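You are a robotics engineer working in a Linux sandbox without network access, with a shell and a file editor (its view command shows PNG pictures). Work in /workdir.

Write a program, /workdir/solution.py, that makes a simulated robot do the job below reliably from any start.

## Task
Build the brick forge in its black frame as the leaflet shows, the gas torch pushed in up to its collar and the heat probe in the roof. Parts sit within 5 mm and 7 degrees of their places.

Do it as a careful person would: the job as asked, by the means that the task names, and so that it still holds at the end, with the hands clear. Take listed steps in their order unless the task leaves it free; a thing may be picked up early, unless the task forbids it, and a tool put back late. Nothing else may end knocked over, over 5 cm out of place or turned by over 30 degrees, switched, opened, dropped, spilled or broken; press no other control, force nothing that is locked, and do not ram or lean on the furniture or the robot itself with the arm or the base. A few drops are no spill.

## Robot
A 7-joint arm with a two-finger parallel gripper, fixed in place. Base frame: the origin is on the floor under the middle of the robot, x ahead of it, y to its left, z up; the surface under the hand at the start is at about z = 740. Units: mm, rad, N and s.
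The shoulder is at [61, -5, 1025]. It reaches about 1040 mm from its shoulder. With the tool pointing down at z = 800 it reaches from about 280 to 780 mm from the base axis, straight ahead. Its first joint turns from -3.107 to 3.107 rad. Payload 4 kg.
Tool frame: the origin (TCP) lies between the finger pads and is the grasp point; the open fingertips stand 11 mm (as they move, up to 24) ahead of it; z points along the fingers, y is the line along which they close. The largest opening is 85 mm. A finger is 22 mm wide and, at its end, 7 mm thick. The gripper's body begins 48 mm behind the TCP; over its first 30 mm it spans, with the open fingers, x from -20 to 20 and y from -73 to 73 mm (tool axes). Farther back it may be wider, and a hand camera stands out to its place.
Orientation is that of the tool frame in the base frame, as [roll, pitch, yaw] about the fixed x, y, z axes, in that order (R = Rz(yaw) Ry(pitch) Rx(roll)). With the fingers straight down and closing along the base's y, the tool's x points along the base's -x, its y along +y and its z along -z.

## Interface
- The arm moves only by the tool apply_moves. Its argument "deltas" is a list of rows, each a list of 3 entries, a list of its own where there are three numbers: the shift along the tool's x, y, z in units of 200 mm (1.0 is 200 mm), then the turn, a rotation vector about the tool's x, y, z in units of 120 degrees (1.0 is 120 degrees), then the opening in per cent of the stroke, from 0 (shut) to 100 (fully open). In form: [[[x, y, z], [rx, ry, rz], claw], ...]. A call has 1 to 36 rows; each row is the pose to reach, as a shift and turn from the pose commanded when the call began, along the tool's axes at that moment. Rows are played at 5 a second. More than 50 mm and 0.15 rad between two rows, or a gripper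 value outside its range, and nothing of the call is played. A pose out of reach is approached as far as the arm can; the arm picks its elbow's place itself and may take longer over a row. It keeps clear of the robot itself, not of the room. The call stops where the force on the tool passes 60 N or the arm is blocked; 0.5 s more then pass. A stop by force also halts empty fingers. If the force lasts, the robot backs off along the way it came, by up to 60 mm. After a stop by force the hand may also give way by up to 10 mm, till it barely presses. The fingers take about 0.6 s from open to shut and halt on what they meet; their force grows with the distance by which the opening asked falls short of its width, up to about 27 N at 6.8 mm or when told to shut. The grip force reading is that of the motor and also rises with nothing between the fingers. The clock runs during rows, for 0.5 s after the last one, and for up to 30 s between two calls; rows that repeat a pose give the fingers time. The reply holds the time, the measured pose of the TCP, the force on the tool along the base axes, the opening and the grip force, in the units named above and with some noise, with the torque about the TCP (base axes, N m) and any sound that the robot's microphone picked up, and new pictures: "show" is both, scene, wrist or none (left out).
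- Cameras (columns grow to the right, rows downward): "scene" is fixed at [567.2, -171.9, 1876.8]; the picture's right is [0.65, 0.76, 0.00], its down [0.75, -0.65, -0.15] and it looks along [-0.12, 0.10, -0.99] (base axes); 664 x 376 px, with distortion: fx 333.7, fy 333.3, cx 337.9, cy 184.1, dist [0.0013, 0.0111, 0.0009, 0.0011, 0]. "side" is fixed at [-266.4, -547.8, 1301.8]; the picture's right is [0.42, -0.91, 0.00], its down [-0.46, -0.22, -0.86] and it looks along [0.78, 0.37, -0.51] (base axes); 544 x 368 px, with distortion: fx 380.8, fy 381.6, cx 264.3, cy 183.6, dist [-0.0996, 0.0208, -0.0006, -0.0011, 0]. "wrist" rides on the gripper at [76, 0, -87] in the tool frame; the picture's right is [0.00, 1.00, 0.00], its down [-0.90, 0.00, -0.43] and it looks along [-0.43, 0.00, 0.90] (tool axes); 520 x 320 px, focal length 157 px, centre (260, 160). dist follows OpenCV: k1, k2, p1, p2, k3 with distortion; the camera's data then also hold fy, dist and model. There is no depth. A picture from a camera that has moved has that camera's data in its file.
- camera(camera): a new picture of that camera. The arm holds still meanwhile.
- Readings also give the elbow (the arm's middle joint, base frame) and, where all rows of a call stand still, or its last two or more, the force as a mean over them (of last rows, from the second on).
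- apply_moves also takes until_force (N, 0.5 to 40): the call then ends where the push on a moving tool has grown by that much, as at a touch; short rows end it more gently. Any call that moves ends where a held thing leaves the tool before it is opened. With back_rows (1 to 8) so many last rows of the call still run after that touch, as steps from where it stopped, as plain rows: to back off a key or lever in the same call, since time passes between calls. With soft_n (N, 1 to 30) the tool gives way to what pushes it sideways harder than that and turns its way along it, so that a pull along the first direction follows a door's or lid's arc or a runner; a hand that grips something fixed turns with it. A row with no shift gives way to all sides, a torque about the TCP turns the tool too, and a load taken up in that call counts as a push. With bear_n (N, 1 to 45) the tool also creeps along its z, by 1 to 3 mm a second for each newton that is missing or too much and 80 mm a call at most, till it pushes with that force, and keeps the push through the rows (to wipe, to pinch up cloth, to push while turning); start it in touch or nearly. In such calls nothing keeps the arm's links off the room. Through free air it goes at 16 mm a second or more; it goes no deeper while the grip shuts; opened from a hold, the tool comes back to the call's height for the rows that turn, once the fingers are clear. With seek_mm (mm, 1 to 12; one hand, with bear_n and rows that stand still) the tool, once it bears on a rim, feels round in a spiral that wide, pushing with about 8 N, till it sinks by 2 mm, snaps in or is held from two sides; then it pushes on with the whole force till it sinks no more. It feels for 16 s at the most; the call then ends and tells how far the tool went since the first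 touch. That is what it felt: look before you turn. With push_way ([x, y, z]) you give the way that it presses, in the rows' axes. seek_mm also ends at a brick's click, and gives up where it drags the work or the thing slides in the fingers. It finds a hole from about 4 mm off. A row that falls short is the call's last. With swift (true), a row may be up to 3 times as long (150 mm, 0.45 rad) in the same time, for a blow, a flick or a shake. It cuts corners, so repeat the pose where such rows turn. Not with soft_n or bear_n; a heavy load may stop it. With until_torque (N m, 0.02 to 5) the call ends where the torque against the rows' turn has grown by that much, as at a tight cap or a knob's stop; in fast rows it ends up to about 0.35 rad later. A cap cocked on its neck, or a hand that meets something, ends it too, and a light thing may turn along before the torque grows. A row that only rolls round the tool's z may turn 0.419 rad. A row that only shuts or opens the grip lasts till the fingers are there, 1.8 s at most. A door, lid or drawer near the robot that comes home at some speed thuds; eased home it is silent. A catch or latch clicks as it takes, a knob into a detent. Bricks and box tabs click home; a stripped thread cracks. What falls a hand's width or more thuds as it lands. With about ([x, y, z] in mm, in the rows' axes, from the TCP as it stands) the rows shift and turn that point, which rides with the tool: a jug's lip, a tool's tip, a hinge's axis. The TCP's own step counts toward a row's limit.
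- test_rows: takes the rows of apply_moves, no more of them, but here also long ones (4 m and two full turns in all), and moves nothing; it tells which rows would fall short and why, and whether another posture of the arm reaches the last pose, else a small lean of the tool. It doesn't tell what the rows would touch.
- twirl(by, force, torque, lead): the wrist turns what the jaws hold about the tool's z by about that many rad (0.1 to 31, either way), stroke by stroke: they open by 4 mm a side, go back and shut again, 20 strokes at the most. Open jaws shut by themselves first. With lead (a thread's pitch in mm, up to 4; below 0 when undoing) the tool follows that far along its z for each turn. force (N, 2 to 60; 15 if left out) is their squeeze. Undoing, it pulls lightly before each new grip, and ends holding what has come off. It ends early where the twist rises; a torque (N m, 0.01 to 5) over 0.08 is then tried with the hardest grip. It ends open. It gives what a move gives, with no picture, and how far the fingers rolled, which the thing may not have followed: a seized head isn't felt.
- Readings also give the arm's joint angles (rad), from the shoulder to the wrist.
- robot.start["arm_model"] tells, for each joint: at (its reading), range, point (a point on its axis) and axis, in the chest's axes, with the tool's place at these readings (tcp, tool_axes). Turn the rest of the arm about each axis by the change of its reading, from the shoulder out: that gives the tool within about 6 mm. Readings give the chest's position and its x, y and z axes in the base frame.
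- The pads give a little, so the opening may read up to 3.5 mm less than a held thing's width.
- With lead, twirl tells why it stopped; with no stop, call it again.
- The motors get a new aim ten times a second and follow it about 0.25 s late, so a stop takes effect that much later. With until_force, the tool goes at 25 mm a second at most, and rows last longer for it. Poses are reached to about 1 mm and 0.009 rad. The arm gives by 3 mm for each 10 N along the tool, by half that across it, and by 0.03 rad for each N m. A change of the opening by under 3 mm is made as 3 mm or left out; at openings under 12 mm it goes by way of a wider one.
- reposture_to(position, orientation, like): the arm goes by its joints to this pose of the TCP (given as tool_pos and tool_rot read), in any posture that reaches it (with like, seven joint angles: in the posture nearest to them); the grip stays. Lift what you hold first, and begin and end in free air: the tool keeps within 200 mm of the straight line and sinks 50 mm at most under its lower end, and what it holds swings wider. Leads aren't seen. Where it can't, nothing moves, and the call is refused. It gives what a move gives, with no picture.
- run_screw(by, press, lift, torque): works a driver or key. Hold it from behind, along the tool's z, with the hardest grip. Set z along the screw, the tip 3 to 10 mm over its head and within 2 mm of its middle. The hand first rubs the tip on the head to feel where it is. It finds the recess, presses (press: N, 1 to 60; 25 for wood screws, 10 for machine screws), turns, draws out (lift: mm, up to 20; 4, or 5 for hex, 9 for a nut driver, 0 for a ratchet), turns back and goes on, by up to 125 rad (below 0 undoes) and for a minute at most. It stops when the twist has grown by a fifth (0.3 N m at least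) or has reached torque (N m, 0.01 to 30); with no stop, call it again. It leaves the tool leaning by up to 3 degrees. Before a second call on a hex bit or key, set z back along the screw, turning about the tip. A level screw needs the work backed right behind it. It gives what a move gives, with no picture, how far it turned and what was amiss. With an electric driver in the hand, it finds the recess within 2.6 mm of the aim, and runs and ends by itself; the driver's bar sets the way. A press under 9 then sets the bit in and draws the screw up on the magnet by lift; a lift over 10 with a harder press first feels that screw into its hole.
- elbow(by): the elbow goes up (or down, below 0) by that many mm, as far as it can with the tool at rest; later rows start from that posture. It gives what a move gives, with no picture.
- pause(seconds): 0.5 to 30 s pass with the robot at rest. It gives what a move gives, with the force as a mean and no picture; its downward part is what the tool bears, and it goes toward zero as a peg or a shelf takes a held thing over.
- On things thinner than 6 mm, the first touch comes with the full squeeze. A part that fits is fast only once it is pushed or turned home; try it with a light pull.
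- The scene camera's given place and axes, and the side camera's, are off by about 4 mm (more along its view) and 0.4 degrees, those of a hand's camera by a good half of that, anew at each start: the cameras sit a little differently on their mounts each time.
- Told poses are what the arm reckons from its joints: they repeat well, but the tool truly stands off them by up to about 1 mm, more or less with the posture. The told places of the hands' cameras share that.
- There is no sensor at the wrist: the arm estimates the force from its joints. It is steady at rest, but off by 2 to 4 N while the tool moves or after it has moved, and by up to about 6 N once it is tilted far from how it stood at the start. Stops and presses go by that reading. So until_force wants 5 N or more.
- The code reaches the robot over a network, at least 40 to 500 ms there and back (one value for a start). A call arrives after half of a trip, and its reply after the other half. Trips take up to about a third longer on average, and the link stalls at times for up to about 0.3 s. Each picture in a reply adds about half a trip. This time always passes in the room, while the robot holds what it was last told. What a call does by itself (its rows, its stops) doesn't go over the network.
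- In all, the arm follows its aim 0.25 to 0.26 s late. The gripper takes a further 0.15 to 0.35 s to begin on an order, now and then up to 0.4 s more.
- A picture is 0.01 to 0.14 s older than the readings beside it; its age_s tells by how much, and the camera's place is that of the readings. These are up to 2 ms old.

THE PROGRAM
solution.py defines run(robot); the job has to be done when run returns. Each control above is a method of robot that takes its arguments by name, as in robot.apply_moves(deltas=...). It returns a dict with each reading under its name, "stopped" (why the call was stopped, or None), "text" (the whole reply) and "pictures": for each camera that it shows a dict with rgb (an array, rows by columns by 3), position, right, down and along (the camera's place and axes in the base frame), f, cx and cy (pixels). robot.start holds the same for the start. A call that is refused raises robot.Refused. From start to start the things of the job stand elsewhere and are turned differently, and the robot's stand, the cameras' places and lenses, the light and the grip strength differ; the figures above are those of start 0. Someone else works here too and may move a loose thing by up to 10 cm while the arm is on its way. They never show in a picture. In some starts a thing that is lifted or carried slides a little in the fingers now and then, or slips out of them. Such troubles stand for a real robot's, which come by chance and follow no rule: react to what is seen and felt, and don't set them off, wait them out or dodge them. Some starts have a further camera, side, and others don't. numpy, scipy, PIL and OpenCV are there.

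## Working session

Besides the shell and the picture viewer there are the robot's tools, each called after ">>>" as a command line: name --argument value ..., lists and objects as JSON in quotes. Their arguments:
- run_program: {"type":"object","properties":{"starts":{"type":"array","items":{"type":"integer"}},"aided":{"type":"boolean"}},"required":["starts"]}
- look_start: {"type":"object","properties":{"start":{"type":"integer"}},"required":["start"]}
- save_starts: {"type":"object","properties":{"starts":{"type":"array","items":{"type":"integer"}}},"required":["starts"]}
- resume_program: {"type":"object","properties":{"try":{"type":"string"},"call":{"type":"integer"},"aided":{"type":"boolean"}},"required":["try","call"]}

Start 0 reads:
time_s: 0.0
tool_pos: [437.8, -92.9, 1093.5]
tool_rot: [3.141, 0.0, -3.141]
ft_force: [0.0, 0.0, 0.0]
wrist_torque: [0.0, 0.0, 0.0]
opening: 85.2
finger_force: 0.0
joint angles: [0.267, 0.197, 0.642, 1.518, -0.119, 1.466, -2.763]
elbow: [145.1, 16.1, 1437.2]
chest position: [-0.0, 0.1, 1024.7]
chest axes: [[1.0, 0.0, 0.0], [0.0, 1.0, 0.0], [0.0, 0.0, 1.0]]
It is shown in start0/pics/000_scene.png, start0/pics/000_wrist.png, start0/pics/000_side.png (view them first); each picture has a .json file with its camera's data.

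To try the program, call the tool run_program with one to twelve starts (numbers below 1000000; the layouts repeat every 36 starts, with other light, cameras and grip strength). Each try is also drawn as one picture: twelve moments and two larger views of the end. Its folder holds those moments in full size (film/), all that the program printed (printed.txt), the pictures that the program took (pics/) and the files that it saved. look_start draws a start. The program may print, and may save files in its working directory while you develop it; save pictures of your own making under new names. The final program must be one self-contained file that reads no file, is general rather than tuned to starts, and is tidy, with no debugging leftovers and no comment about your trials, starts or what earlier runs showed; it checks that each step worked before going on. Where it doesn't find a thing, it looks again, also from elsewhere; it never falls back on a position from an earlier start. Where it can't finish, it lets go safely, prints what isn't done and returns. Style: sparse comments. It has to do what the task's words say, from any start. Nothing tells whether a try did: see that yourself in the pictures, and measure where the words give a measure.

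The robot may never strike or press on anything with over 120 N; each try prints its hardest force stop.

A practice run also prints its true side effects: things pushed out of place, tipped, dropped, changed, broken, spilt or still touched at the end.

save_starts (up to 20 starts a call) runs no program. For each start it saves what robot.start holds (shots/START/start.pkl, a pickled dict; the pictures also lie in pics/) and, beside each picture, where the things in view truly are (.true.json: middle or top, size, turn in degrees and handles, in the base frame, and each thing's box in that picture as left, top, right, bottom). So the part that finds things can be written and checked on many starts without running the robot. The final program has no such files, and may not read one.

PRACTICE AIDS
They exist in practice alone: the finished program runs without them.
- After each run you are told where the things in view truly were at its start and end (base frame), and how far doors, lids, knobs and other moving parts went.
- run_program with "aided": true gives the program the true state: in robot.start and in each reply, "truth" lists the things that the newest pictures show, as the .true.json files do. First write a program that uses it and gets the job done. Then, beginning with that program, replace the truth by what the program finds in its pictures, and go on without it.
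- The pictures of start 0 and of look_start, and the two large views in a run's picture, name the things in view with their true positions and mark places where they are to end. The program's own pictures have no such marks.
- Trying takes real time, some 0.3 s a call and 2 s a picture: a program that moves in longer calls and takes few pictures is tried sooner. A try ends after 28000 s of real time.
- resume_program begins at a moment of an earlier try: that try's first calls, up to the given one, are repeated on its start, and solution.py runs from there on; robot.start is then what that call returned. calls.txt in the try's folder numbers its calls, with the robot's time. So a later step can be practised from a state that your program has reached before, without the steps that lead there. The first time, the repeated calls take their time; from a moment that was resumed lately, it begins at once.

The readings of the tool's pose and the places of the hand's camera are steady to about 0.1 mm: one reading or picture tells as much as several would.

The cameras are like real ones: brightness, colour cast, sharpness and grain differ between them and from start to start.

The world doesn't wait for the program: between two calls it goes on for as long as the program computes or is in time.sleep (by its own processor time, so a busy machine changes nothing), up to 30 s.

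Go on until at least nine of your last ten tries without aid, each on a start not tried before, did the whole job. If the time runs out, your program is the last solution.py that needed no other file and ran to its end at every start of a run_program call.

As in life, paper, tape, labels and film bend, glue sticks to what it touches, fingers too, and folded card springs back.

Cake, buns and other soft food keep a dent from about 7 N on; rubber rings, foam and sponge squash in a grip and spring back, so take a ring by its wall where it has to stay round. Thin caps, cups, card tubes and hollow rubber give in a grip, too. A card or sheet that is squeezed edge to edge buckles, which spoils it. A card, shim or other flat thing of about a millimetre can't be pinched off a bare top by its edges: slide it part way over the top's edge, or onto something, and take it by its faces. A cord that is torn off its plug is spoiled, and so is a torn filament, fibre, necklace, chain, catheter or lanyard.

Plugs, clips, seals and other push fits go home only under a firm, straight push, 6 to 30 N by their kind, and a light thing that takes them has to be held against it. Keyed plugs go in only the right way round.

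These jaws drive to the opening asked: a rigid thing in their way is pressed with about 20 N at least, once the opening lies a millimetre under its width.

```bash
cd /workdir; ls -laR . | head -60; cat start0/pics/*.json; nproc; free -g; python3 -V
```

```text
.:
total 16
drwxr-xr-x  4 agent agent 4096 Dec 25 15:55 .
drwxr-xr-x 22 root  root  4096 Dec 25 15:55 ..
drwxr-xr-x  2 agent agent 4096 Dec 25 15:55 pics
drwxr-xr-x  3 agent agent 4096 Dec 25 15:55 start0

./pics:
total 8
drwxr-xr-x 2 agent agent 4096 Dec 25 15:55 .
drwxr-xr-x 4 agent agent 4096 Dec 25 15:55 ..

./start0:
total 12
drwxr-xr-x 3 agent agent 4096 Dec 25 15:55 .
drwxr-xr-x 4 agent agent 4096 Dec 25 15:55 ..
drwxr-xr-x 2 agent agent 4096 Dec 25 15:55 pics

./start0/pics:
total 888
drwxr-xr-x 2 agent agent   4096 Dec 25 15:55 .
drwxr-xr-x 3 agent agent   4096 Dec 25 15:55 ..
-rw-r--r-- 1 agent agent    273 Jan  1  1970 000_scene.json
-rw-r--r-- 1 agent agent 332801 Jan  1  1970 000_scene.png
-rw-r--r-- 1 agent agent    278 Jan  1  1970 000_side.json
-rw-r--r-- 1 agent agent 326895 Jan  1  1970 000_side.png
-rw-r--r-- 1 agent agent    193 Jan  1  1970 000_wrist.json
-rw-r--r-- 1 agent agent 223537 Jan  1  1970 000_wrist.png
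{"position": [567.2, -171.9, 1876.8], "right": [0.6537, 0.7568, 0.0], "down": [0.7478, -0.6459, -0.1534], "along": [-0.1161, 0.1002, -0.9882], "f": 333.7, "cx": 337.9, "cy": 184.1, "fy": 333.3, "dist": [0.0013, 0.0111, 0.0009, 0.0011, 0], "model": "radial", "age_s": 0.038}{"position": [-266.4, -547.8, 1301.8], "right": [0.4244, -0.9055, 0.0], "down": [-0.4594, -0.2153, -0.8617], "along": [0.7803, 0.3658, -0.5074], "f": 380.8, "cx": 264.3, "cy": 183.6, "fy": 381.6, "dist": [-0.0996, 0.0208, -0.0006, -0.0011, 0], "model": "radial", "age_s": 0.047}{"position": [362.3, -93.2, 1180.7], "right": [-0.0007, 1.0, 0.0019], "down": [0.9025, -0.0002, 0.4307], "along": [0.4307, 0.002, -0.9025], "f": 157.1, "cx": 260.0, "cy": 160.0, "age_s": 0.043}2
               total        used        free      shared  buff/cache   available
Mem:               3           0           3           0           0           3
Swap:              0           0           0
Python 3.13.15
```

View /workdir/start0/pics/000_scene.png

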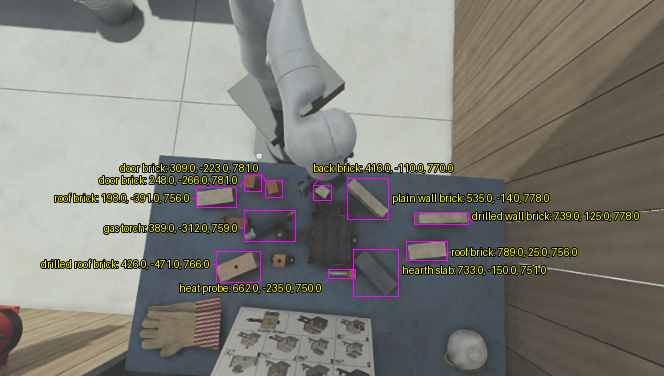

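View /workdir/start0/pics/000_wrist.png

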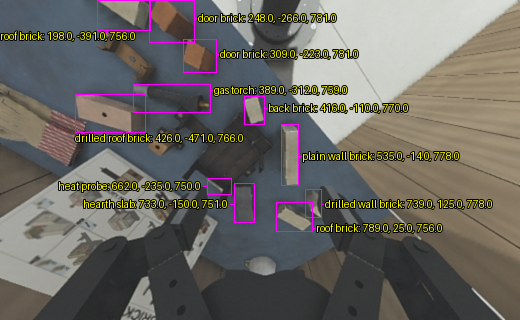

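View /workdir/start0/pics/000_side.png

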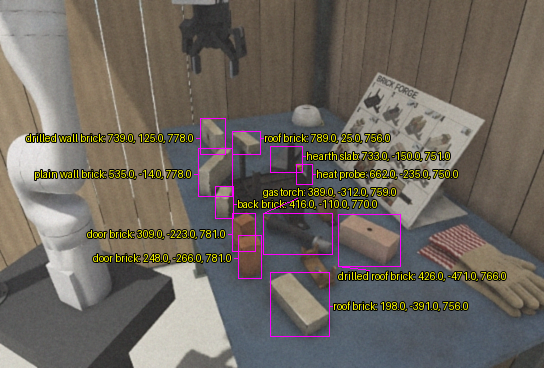

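>>> save_starts --starts '[0,1,2,3,4,5,6,7,8,9,10,11,12,13,14,15,16,17,18,19]'

```text
shots/0: start.pkl, pics/000_scene.true.json, pics/000_wrist.true.json, pics/000_side.true.json
shots/1: start.pkl, pics/000_scene.true.json, pics/000_wrist.true.json, pics/000_side.true.json
shots/2: start.pkl, pics/000_scene.true.json, pics/000_wrist.true.json, pics/000_side.true.json
shots/3: start.pkl, pics/000_scene.true.json, pics/000_wrist.true.json, pics/000_side.true.json
shots/4: start.pkl, pics/000_scene.true.json, pics/000_wrist.true.json, pics/000_side.true.json
shots/5: start.pkl, pics/000_scene.true.json, pics/000_wrist.true.json, pics/000_side.true.json
shots/6: start.pkl, pics/000_scene.true.json, pics/000_wrist.true.json, pics/000_side.true.json
shots/7: start.pkl, pics/000_scene.true.json, pics/000_wrist.true.json, pics/000_side.true.json
shots/8: start.pkl, pics/000_scene.true.json, pics/000_wrist.true.json, pics/000_side.true.json
shots/9: start.pkl, pics/000_scene.true.json, pics/000_wrist.true.json, pics/000_side.true.json
shots/10: start.pkl, pics/000_scene.true.json, pics/000_wrist.true.json, pics/000_side.true.json
shots/11: start.pkl, pics/000_scene.true.json, pics/000_wrist.true.json, pics/000_side.true.json
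shots/12: start.pkl, pics/000_scene.true.json, pics/000_wrist.true.json, pics/000_side.true.json
shots/13: start.pkl, pics/000_scene.true.json, pics/000_wrist.true.json, pics/000_side.true.json
shots/14: start.pkl, pics/000_scene.true.json, pics/000_wrist.true.json, pics/000_side.true.json
shots/15: start.pkl, pics/000_scene.true.json, pics/000_wrist.true.json, pics/000_side.true.json
shots/16: start.pkl, pics/000_scene.true.json, pics/000_wrist.true.json, pics/000_side.true.json
shots/17: start.pkl, pics/000_scene.true.json, pics/000_wrist.true.json, pics/000_side.true.json
shots/18: start.pkl, pics/000_scene.true.json, pics/000_wrist.true.json, pics/000_side.true.json
shots/19: start.pkl, pics/000_scene.true.json, pics/000_wrist.true.json, pics/000_side.true.json
```

>>> save_starts --starts '[20,21,22,23,24,25,26,27,28,29,30,31,32,33,34,35]'

```text
shots/20: start.pkl, pics/000_scene.true.json, pics/000_wrist.true.json, pics/000_side.true.json
shots/21: start.pkl, pics/000_scene.true.json, pics/000_wrist.true.json, pics/000_side.true.json
shots/22: start.pkl, pics/000_scene.true.json, pics/000_wrist.true.json, pics/000_side.true.json
shots/23: start.pkl, pics/000_scene.true.json, pics/000_wrist.true.json, pics/000_side.true.json
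shots/24: start.pkl, pics/000_scene.true.json, pics/000_wrist.true.json, pics/000_side.true.json
shots/25: start.pkl, pics/000_scene.true.json, pics/000_wrist.true.json, pics/000_side.true.json
shots/26: start.pkl, pics/000_scene.true.json, pics/000_wrist.true.json, pics/000_side.true.json
shots/27: start.pkl, pics/000_scene.true.json, pics/000_wrist.true.json, pics/000_side.true.json
shots/28: start.pkl, pics/000_scene.true.json, pics/000_wrist.true.json, pics/000_side.true.json
shots/29: start.pkl, pics/000_scene.true.json, pics/000_wrist.true.json, pics/000_side.true.json
shots/30: start.pkl, pics/000_scene.true.json, pics/000_wrist.true.json, pics/000_side.true.json
shots/31: start.pkl, pics/000_scene.true.json, pics/000_wrist.true.json, pics/000_side.true.json
shots/32: start.pkl, pics/000_scene.true.json, pics/000_wrist.true.json, pics/000_side.true.json
shots/33: start.pkl, pics/000_scene.true.json, pics/000_wrist.true.json, pics/000_side.true.json
shots/34: start.pkl, pics/000_scene.true.json, pics/000_wrist.true.json, pics/000_side.true.json
shots/35: start.pkl, pics/000_scene.true.json, pics/000_wrist.true.json, pics/000_side.true.json
```

```bash
cd /workdir; ls -la shots/0 shots/0/pics; cat shots/0/pics/000_scene.true.json; echo; python3 -c "
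import pickle
s=pickle.load(open('shots/0/start.pkl','rb'))
for k,v in s.items():
    if k=='pictures':
        for c,p in v.items():
            print(c,{a:(b.shape if hasattr(b,'shape') else b) for a,b in p.items()})
    else: print(k,v)
"; pip list 2>/dev/null
```

```text
shots/0:
total 1824
drwxr-xr-x  3 agent agent    4096 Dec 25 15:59 .
drwxr-xr-x 38 agent agent    4096 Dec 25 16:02 ..
drwxr-xr-x  2 agent agent    4096 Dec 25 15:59 pics
-rw-r--r--  1 agent agent 1852037 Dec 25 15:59 start.pkl

shots/0/pics:
total 884
drwxr-xr-x 2 agent agent   4096 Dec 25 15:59 .
drwxr-xr-x 3 agent agent   4096 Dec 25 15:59 ..
-rw-r--r-- 1 agent agent    273 Jan  1  1970 000_scene.json
-rw-r--r-- 1 agent agent 324741 Jan  1  1970 000_scene.png
-rw-r--r-- 1 agent agent   1921 Jan  1  1970 000_scene.true.json
-rw-r--r-- 1 agent agent    278 Jan  1  1970 000_side.json
-rw-r--r-- 1 agent agent 328376 Jan  1  1970 000_side.png
-rw-r--r-- 1 agent agent   1921 Jan  1  1970 000_side.true.json
-rw-r--r-- 1 agent agent    193 Jan  1  1970 000_wrist.json
-rw-r--r-- 1 agent agent 211092 Jan  1  1970 000_wrist.png
-rw-r--r-- 1 agent agent   1908 Jan  1  1970 000_wrist.true.json
{"time_s": 0.0, "things": [{"name": "hearth slab", "centre": [733.0, -150.0, 751.0], "size": [55.0, 152.0, 22.0], "yaw": 93.0, "tilt": 0, "foot_top_z": [740.0, 762.0], "box": [353, 249, 398, 296]}, {"name": "plain wall brick", "centre": [535.0, -14.0, 778.0], "size": [32.0, 152.0, 76.0], "yaw": -84.0, "tilt": 0, "foot_top_z": [740.0, 816.0], "box": [347, 178, 388, 219]}, {"name": "drilled wall brick", "centre": [739.0, 125.0, 778.0], "size": [32.0, 152.0, 76.0], "yaw": 141.0, "tilt": 0, "foot_top_z": [740.0, 816.0], "box": [414, 212, 468, 224]}, {"name": "back brick", "centre": [416.0, -110.0, 770.0], "size": [54.0, 32.0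, 60.0], "yaw": 17.0, "tilt": 0, "foot_top_z": [740.0, 799.0], "box": [313, 185, 331, 200]}, {"name": "roof brick", "centre": [789.0, 25.0, 756.0], "size": [121.0, 48.0, 32.0], "yaw": 55.0, "tilt": 0, "foot_top_z": [740.0, 772.0], "box": [406, 241, 447, 260]}, {"name": "door brick", "centre": [248.0, -266.0, 781.0], "size": [40.0, 32.0, 82.0], "yaw": 133.0, "tilt": 0, "foot_top_z": [740.0, 822.0], "box": [244, 175, 261, 191]}, {"name": "roof brick", "centre": [198.0, -391.0, 756.0], "size": [121.0, 48.0, 32.0], "yaw": -123.0, "tilt": 0, "foot_top_z": [740.0, 772.0], "box": [196, 187, 236, 207]}, {"name": "door brick", "centre": [309.0, -223.0, 781.0], "size": [40.0, 32.0, 82.0], "yaw": -25.0, "tilt": 0, "foot_top_z": [740.0, 822.0], "box": [265, 180, 282, 197]}, {"name": "drilled roof brick", "centre": [426.0, -471.0, 766.0], "size": [121.0, 52.0, 52.0], "yaw": -108.0, "tilt": 0, "foot_top_z": [740.0, 792.0], "box": [216, 251, 260, 282]}, {"name": "gas torch", "centre": [389.0, -312.0, 759.0], "size": [180.0, 41.0, 41.0], "yaw": 78.0, "tilt": 2, "foot_top_z": [735.0, 782.0], "box": [244, 210, 295, 241]}, {"name": "heat probe", "centre": [662.0, -235.0, 750.0], "size": [28.0, 28.0, 89.0], "yaw": 154.0, "tilt": 82, "foot_top_z": [726.0, 775.0], "box": [328, 269, 355, 278]}]}
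stopped None
text time_s: 0.0
tool_pos: [437.8, -92.9, 1093.5]
tool_rot: [3.141, 0.0, -3.141]
ft_force: [0.0, 0.0, 0.0]
wrist_torque: [0.0, 0.0, 0.0]
opening: 85.2
finger_force: 0.0
joint angles: [0.267, 0.197, 0.642, 1.518, -0.119, 1.466, -2.763]
elbow: [145.1, 16.1, 1437.2]
chest position: [-0.0, 0.1, 1024.7]
chest axes: [[1.0, 0.0, 0.0], [0.0, 1.0, 0.0], [0.0, 0.0, 1.0]]
time_s 0.0
tool_pos [437.8, -92.9, 1093.5]
tool_rot [3.141, 0.0, -3.141]
ft_force [0.0, 0.0, 0.0]
wrist_torque [0.0, 0.0, 0.0]
opening 85.2
finger_force 0.0
joint angles [0.267, 0.197, 0.642, 1.518, -0.119, 1.466, -2.763]
elbow [145.1, 16.1, 1437.2]
chest position [-0.0, 0.1, 1024.7]
chest axes [[1.0, 0.0, 0.0], [0.0, 1.0, 0.0], [0.0, 0.0, 1.0]]
scene {'position': (3,), 'right': (3,), 'down': (3,), 'along': (3,), 'f': 333.7, 'cx': 337.9, 'cy': 184.1, 'fy': 333.3, 'dist': (5,), 'model': 'radial', 'age_s': 0.038, 'rgb': (376, 664, 3)}
wrist {'position': (3,), 'right': (3,), 'down': (3,), 'along': (3,), 'f': 157.1, 'cx': 260.0, 'cy': 160.0, 'age_s': 0.043, 'rgb': (320, 520, 3)}
side {'position': (3,), 'right': (3,), 'down': (3,), 'along': (3,), 'f': 380.8, 'cx': 264.3, 'cy': 183.6, 'fy': 381.6, 'dist': (5,), 'model': 'radial', 'age_s': 0.047, 'rgb': (368, 544, 3)}
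arm_model {'at': [0.26738, 0.19652, 0.64298, 1.51879, -0.11833, 1.46538, -2.76303], 'range': [[-3.05433, 3.05433], [-2.19911, 2.19911], [-3.05433, 3.05433], [0.03491, 2.53073], [-3.05433, 3.05433], [-2.04204, 2.04204], [-3.05433, 3.05433]], 'point': [[60.0, 0.0, -128.4], [61.4, -5.2, 0.0], [102.7, -0.5, 206.3], [144.6, 16.3, 411.9], [339.4, -54.5, 389.3], [437.4, -93.3, 378.2], [437.5, -93.1, 210.7]], 'axis': [[0.0, 0.0, 1.0], [-0.2641, 0.9645, 0.0], [-0.1883, -0.0516, -0.9808], [0.3558, 0.9272, -0.117], [-0.924, 0.3678, 0.105], [0.3699, 0.9291, 0.0004], [-0.0004, -0.0003, 1.0]], 'slides': [False, False, False, False, False, False, False], 'tcp': [437.6, -93.0, 68.7], 'tool_axes': [[-1.0, 0.0003, -0.0004], [0.0003, 1.0, 0.0003], [0.0004, 0.0003, -1.0]]}
```

View /tmp/a.png

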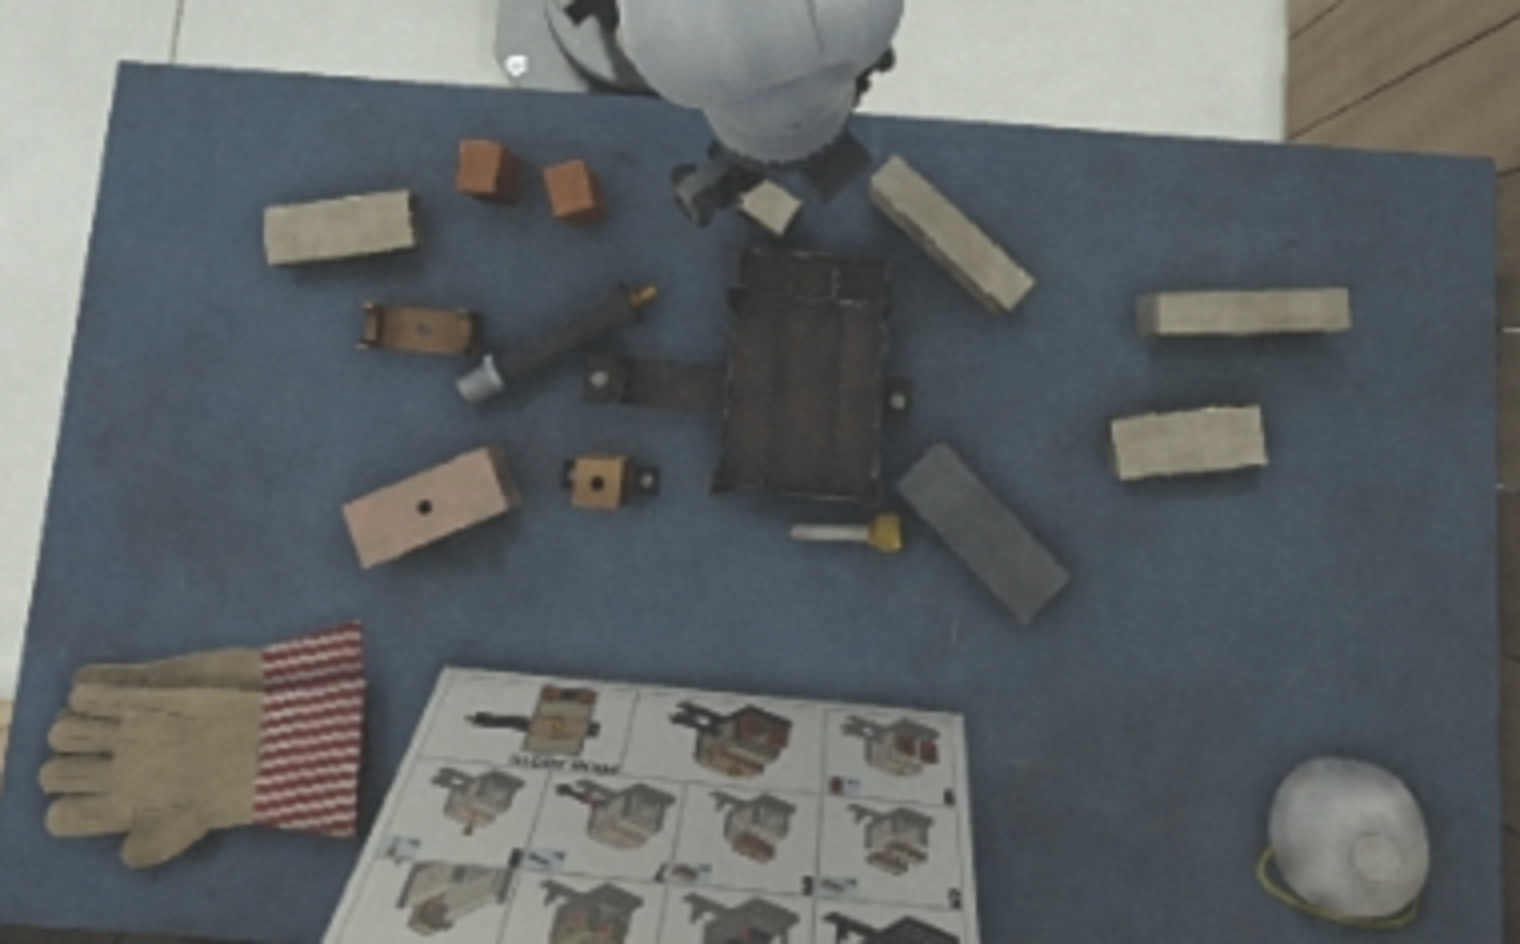

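View /tmp/b.png

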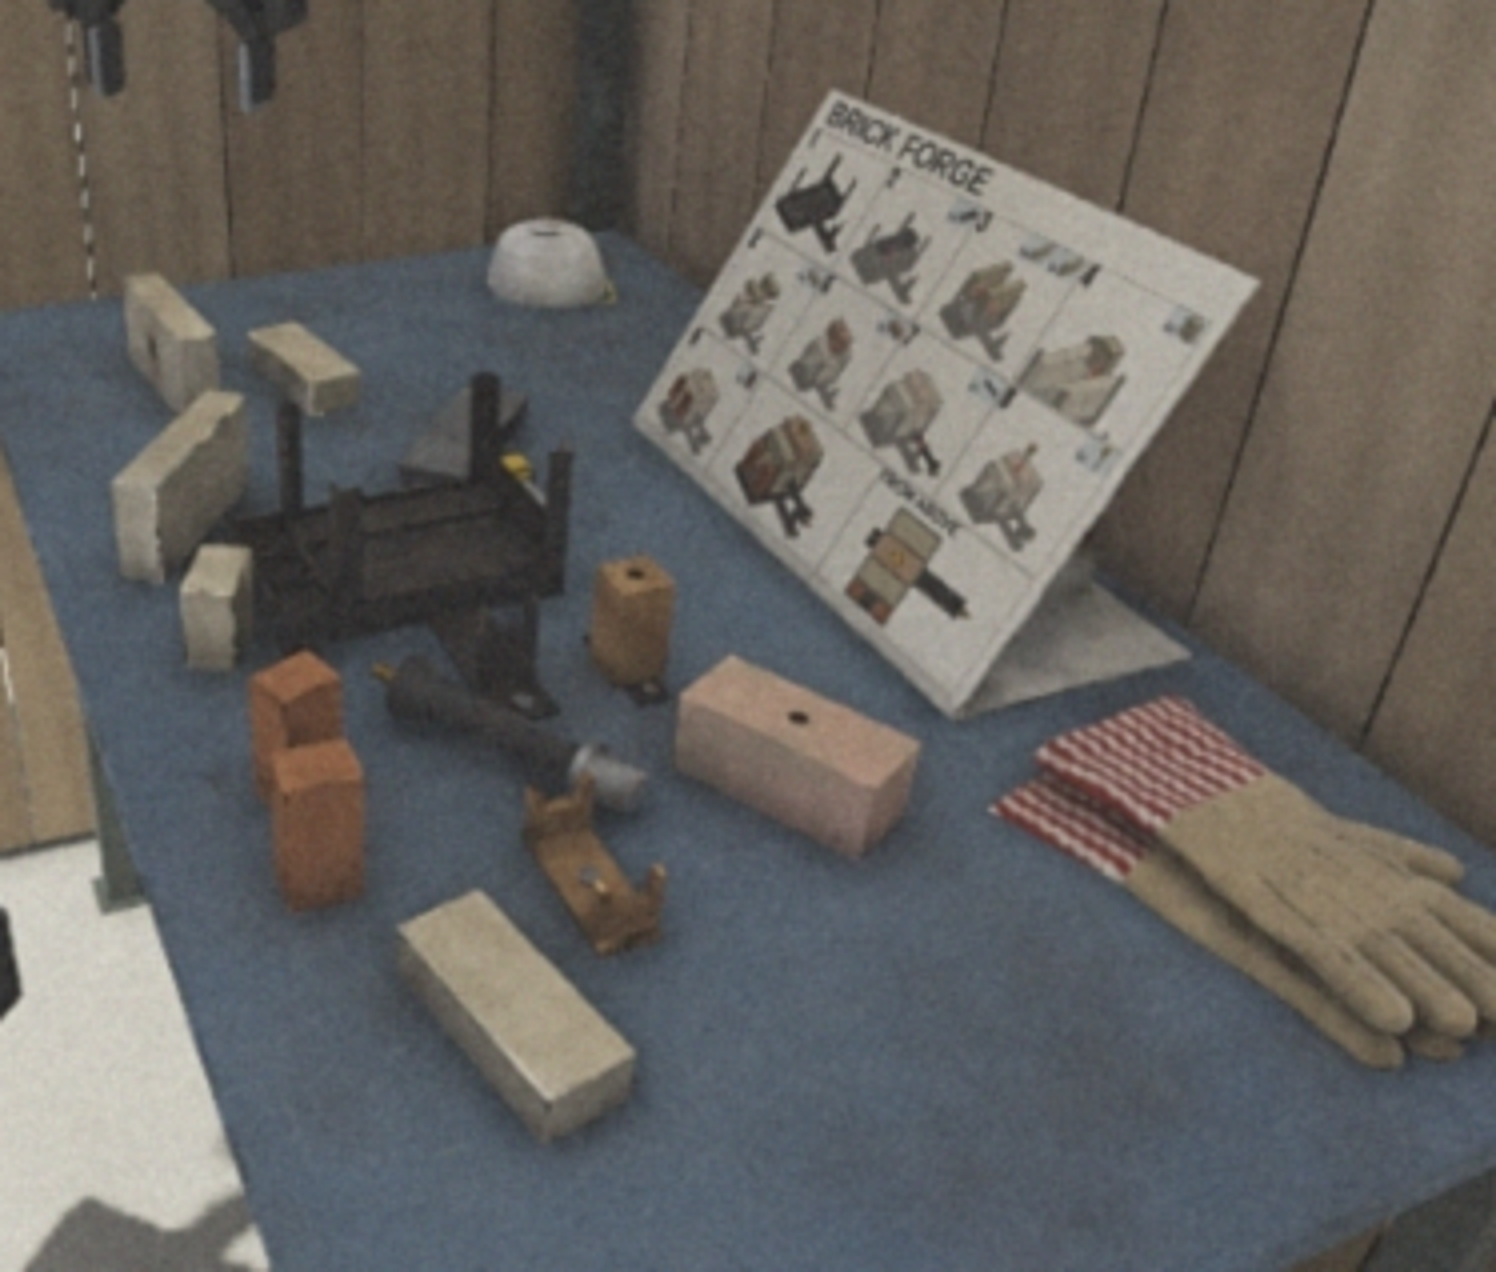

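View /tmp/c.png

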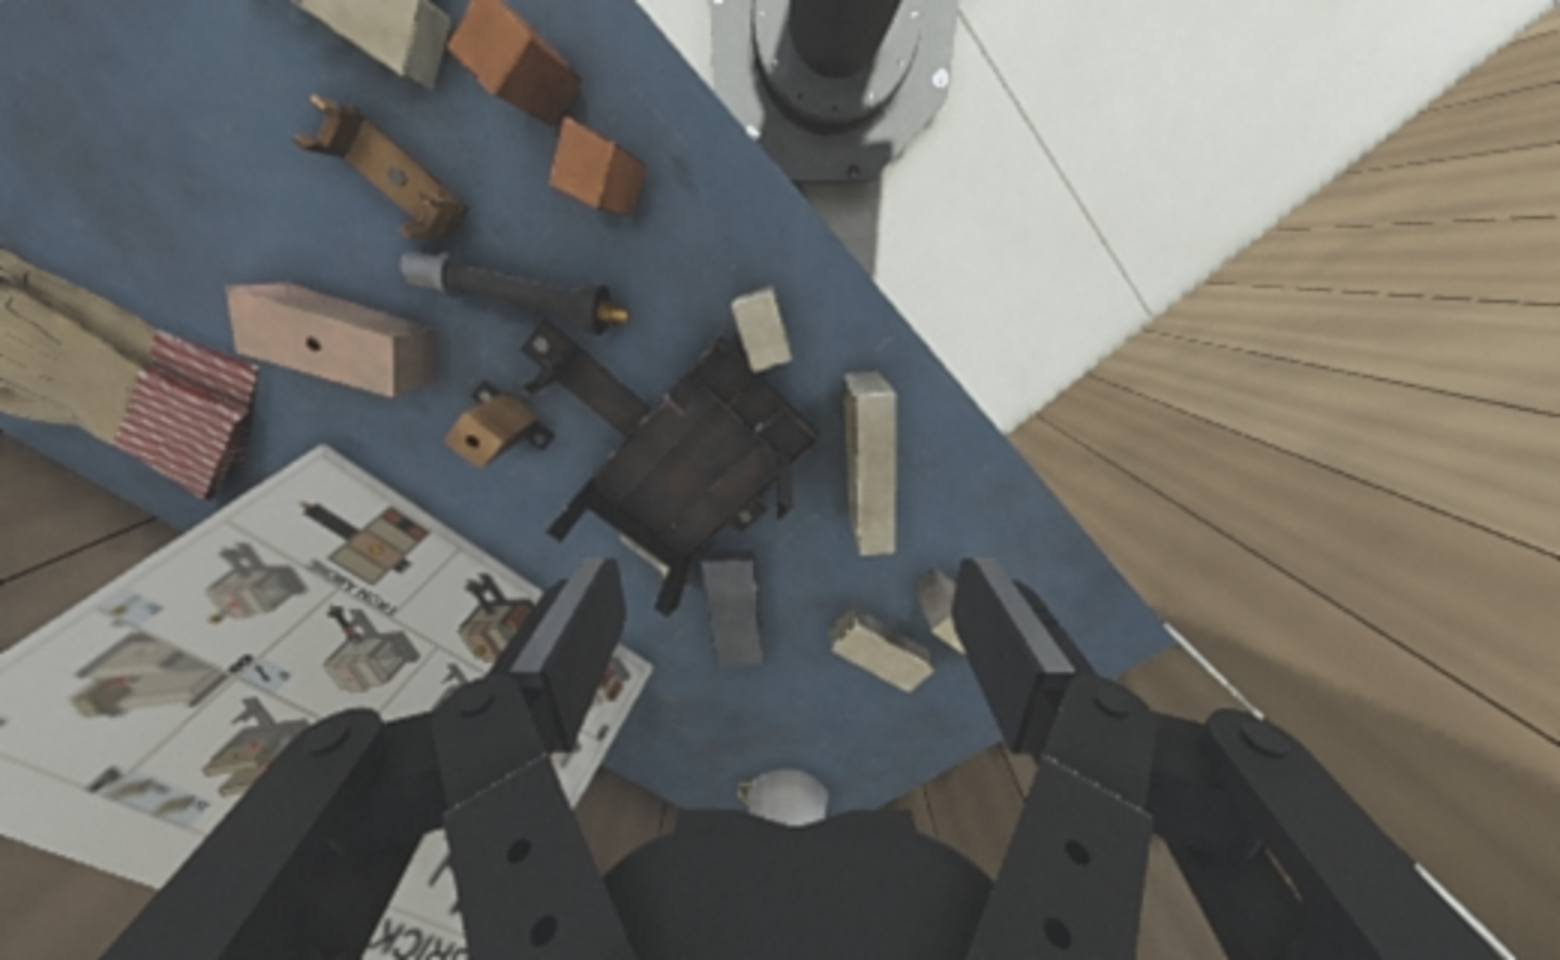

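```bash
cd /workdir; python3 -c "
from PIL import Image, ImageDraw
for g in range(3):
    W=Image.new('RGB',(664*3,376*4))
    for i in range(12):
        s=g*12+i
        a=Image.open(f'shots/{s}/pics/000_scene.png').convert('RGB'); ImageDraw.Draw(a).text((5,5),str(s)+' '+str(a.size),fill=(255,0,0))
        W.paste(a,((i%3)*664,(i//3)*376))
    W.save(f'/tmp/m{g}.png')
"; python3 -c "
import pickle,json
for s in range(36):
    st=pickle.load(open(f'shots/{s}/start.pkl','rb'))
    p=st['pictures']
    print(s,st['tool_pos'],st['tool_rot'],st['chest position'],list(p),p['scene']['position'],p['scene']['f'],p['wrist']['f'],p['wrist']['rgb'].shape)
"
```

```text
0 [437.8, -92.9, 1093.5] [3.141, 0.0, -3.141] [-0.0, 0.1, 1024.7] ['scene', 'wrist', 'side'] [ 567.2 -171.9 1876.8] 333.7 157.1 (320, 520, 3)
1 [363.2, 282.0, 1097.3] [-3.142, 0.0, 3.141] [-0.1, -0.1, 1024.7] ['scene', 'wrist', 'side'] [ 130.6  207.5 1866.2] 460.0 157.1 (320, 520, 3)
2 [295.7, 351.6, 1085.0] [-3.14, 0.0, 3.142] [-0.1, 0.0, 1024.8] ['scene', 'wrist', 'side'] [  62.8   98.  1877.8] 508.4 157.1 (320, 520, 3)
3 [503.5, -69.6, 1033.5] [-3.142, 0.0, -3.142] [0.1, 0.2, 1024.7] ['scene', 'wrist', 'side'] [ 368.6  479.3 1827.1] 375.5 157.1 (320, 520, 3)
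4 [365.3, 257.2, 1135.1] [3.141, 0.0, 3.142] [-0.1, 0.0, 1024.8] ['scene', 'wrist', 'side'] [ 236.2 -120.7 1858.4] 322.0 157.1 (320, 520, 3)
5 [509.8, -130.7, 1042.7] [3.141, 0.0, -3.141] [0.2, 0.0, 1024.9] ['scene', 'wrist', 'side'] [ 579.6  242.9 1851.9] 336.7 157.1 (320, 520, 3)
6 [178.0, 331.3, 1122.8] [3.142, 0.0, 3.141] [0.3, 0.0, 1024.7] ['scene', 'wrist', 'side'] [ 322.    59.3 1910.5] 396.0 157.1 (320, 520, 3)
7 [494.9, 17.5, 1052.0] [-3.14, 0.0, -3.14] [-0.1, -0.0, 1024.7] ['scene', 'wrist', 'side'] [ 134.5  118.9 1842.2] 508.4 157.1 (320, 520, 3)
8 [448.4, -103.6, 1032.4] [-3.142, 0.002, 3.142] [0.1, -0.1, 1024.9] ['scene', 'wrist', 'side'] [ 208.9  505.3 1855.6] 347.9 157.1 (320, 520, 3)
9 [340.8, 330.5, 1082.2] [-3.142, 0.0, -3.14] [0.0, 0.0, 1024.9] ['scene', 'wrist', 'side'] [ 356.3   78.3 1889.1] 286.4 157.1 (320, 520, 3)
10 [386.8, 248.8, 1111.8] [3.141, 0.0, 3.141] [-0.1, 0.1, 1024.8] ['scene', 'wrist', 'side'] [ 171.6 -166.9 1870.9] 336.7 157.1 (320, 520, 3)
11 [455.8, 62.4, 1126.6] [-3.14, 0.004, -3.136] [0.0, 0.1, 1024.8] ['scene', 'wrist', 'side'] [ 733.3 -132.7 1806.8] 421.0 157.1 (320, 520, 3)
12 [161.8, -430.5, 1063.9] [-3.141, 0.0, 3.14] [0.2, -0.0, 1024.7] ['scene', 'wrist', 'side'] [ 234.2 -183.1 1876.9] 398.3 157.1 (320, 520, 3)
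13 [414.0, 200.3, 1031.9] [3.14, 0.0, 3.141] [-0.1, 0.1, 1025.0] ['scene', 'wrist', 'side'] [ 254.1 -267.1 1881.8] 333.1 157.1 (320, 520, 3)
14 [451.1, -2.4, 1086.9] [3.14, 0.0, -3.14] [-0.0, 0.0, 1024.8] ['scene', 'wrist', 'side'] [ 236.8  466.9 1814.3] 327.1 157.1 (320, 520, 3)
15 [413.5, 64.7, 1079.9] [3.136, -0.001, 3.138] [-0.0, 0.1, 1024.8] ['scene', 'wrist', 'side'] [ 216.5  473.8 1865.4] 360.4 157.1 (320, 520, 3)
16 [322.1, 372.5, 1056.5] [3.14, 0.0, 3.141] [-0.1, -0.1, 1024.7] ['scene', 'wrist', 'side'] [ 211.7 -156.8 1790. ] 301.2 157.1 (320, 520, 3)
17 [354.7, 263.1, 1121.4] [-3.141, 0.0, -3.14] [0.0, 0.0, 1024.9] ['scene', 'wrist', 'side'] [ 287.6 -207.8 1796.5] 296.8 157.1 (320, 520, 3)
18 [468.2, 93.3, 1033.7] [3.141, 0.0, 3.141] [0.1, 0.1, 1024.8] ['scene', 'wrist', 'side'] [ 525.    -2.4 1823.5] 400.6 157.1 (320, 520, 3)
19 [419.7, 187.0, 1053.4] [3.142, -0.002, -3.14] [0.0, -0.2, 1024.9] ['scene', 'wrist', 'side'] [ 389.8   87.3 1895.8] 391.9 157.1 (320, 520, 3)
20 [491.4, 142.3, 1029.1] [3.142, 0.0, -3.141] [-0.0, 0.1, 1024.8] ['scene', 'wrist', 'side'] [ 142.1  443.  1850.4] 472.3 157.1 (320, 520, 3)
21 [446.1, 249.7, 1101.5] [-3.142, -0.002, -3.141] [-0.1, -0.0, 1024.8] ['scene', 'wrist', 'side'] [ 669.7   25.2 1914.8] 419.6 157.1 (320, 520, 3)
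22 [436.4, 67.7, 1113.7] [-3.141, 0.0, 3.141] [-0.1, 0.0, 1024.6] ['scene', 'wrist', 'side'] [ 150.5  322.8 1893.6] 457.4 157.1 (320, 520, 3)
23 [268.6, 340.2, 1112.0] [3.141, 0.002, -3.141] [0.1, -0.1, 1024.8] ['scene', 'wrist', 'side'] [ 342.6   38.2 1895.4] 294.3 157.1 (320, 520, 3)
24 [418.6, -1.1, 1099.8] [3.142, 0.002, -3.142] [0.0, 0.1, 1024.9] ['scene', 'wrist', 'side'] [ 224.3  298.2 1828.4] 349.7 157.1 (320, 520, 3)
25 [490.1, -235.9, 1059.2] [-3.138, 0.002, -3.14] [0.1, -0.1, 1024.9] ['scene', 'wrist', 'side'] [ 313.   253.3 1870.5] 308.9 157.1 (320, 520, 3)
26 [376.2, -4.6, 1130.1] [-3.141, 0.002, -3.14] [-0.0, 0.1, 1024.8] ['scene', 'wrist', 'side'] [ 128.9  314.5 1873.9] 450.0 157.1 (320, 520, 3)
27 [421.7, 182.8, 1050.6] [-3.141, 0.0, -3.14] [-0.1, 0.1, 1024.9] ['scene', 'wrist', 'side'] [ 312.4 -292.2 1852. ] 336.4 157.1 (320, 520, 3)
28 [482.8, 249.7, 1064.9] [3.142, 0.0, -3.142] [-0.1, 0.0, 1025.0] ['scene', 'wrist', 'side'] [ 435.   136.5 1913.8] 299.2 157.1 (320, 520, 3)
29 [456.1, -60.7, 1085.7] [3.14, 0.002, 3.14] [0.1, 0.0, 1024.6] ['scene', 'wrist', 'side'] [ 260.4  202.8 1860.1] 508.4 157.1 (320, 520, 3)
30 [175.8, 332.7, 1097.6] [3.141, 0.0, 3.142] [-0.1, -0.1, 1024.8] ['scene', 'wrist', 'side'] [ 387.4  179.5 1878.2] 353.4 157.1 (320, 520, 3)
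31 [392.8, 281.1, 1069.0] [3.14, 0.0, 3.141] [0.1, -0.0, 1024.9] ['scene', 'wrist', 'side'] [ 341.7 -187.9 1895.7] 326.3 157.1 (320, 520, 3)
32 [440.8, 132.4, 1047.5] [3.14, 0.002, -3.14] [0.0, -0.0, 1024.8] ['scene', 'wrist', 'side'] [ 766.5 -119.2 1801.1] 376.2 157.1 (320, 520, 3)
33 [451.3, -90.9, 1108.1] [-3.142, 0.002, -3.14] [0.0, 0.0, 1024.7] ['scene', 'wrist', 'side'] [ 559.7 -359.8 1855.3] 389.7 157.1 (320, 520, 3)
34 [459.7, 18.2, 1090.7] [-3.142, 0.002, -3.142] [-0.0, -0.0, 1024.8] ['scene', 'wrist', 'side'] [ 183.2  527.5 1807.9] 449.8 157.1 (320, 520, 3)
35 [429.1, -164.5, 1128.9] [-3.142, -0.002, -3.138] [-0.0, 0.0, 1024.9] ['scene', 'wrist', 'side'] [ 272.1   10.1 1901.1] 338.3 157.1 (320, 520, 3)
```

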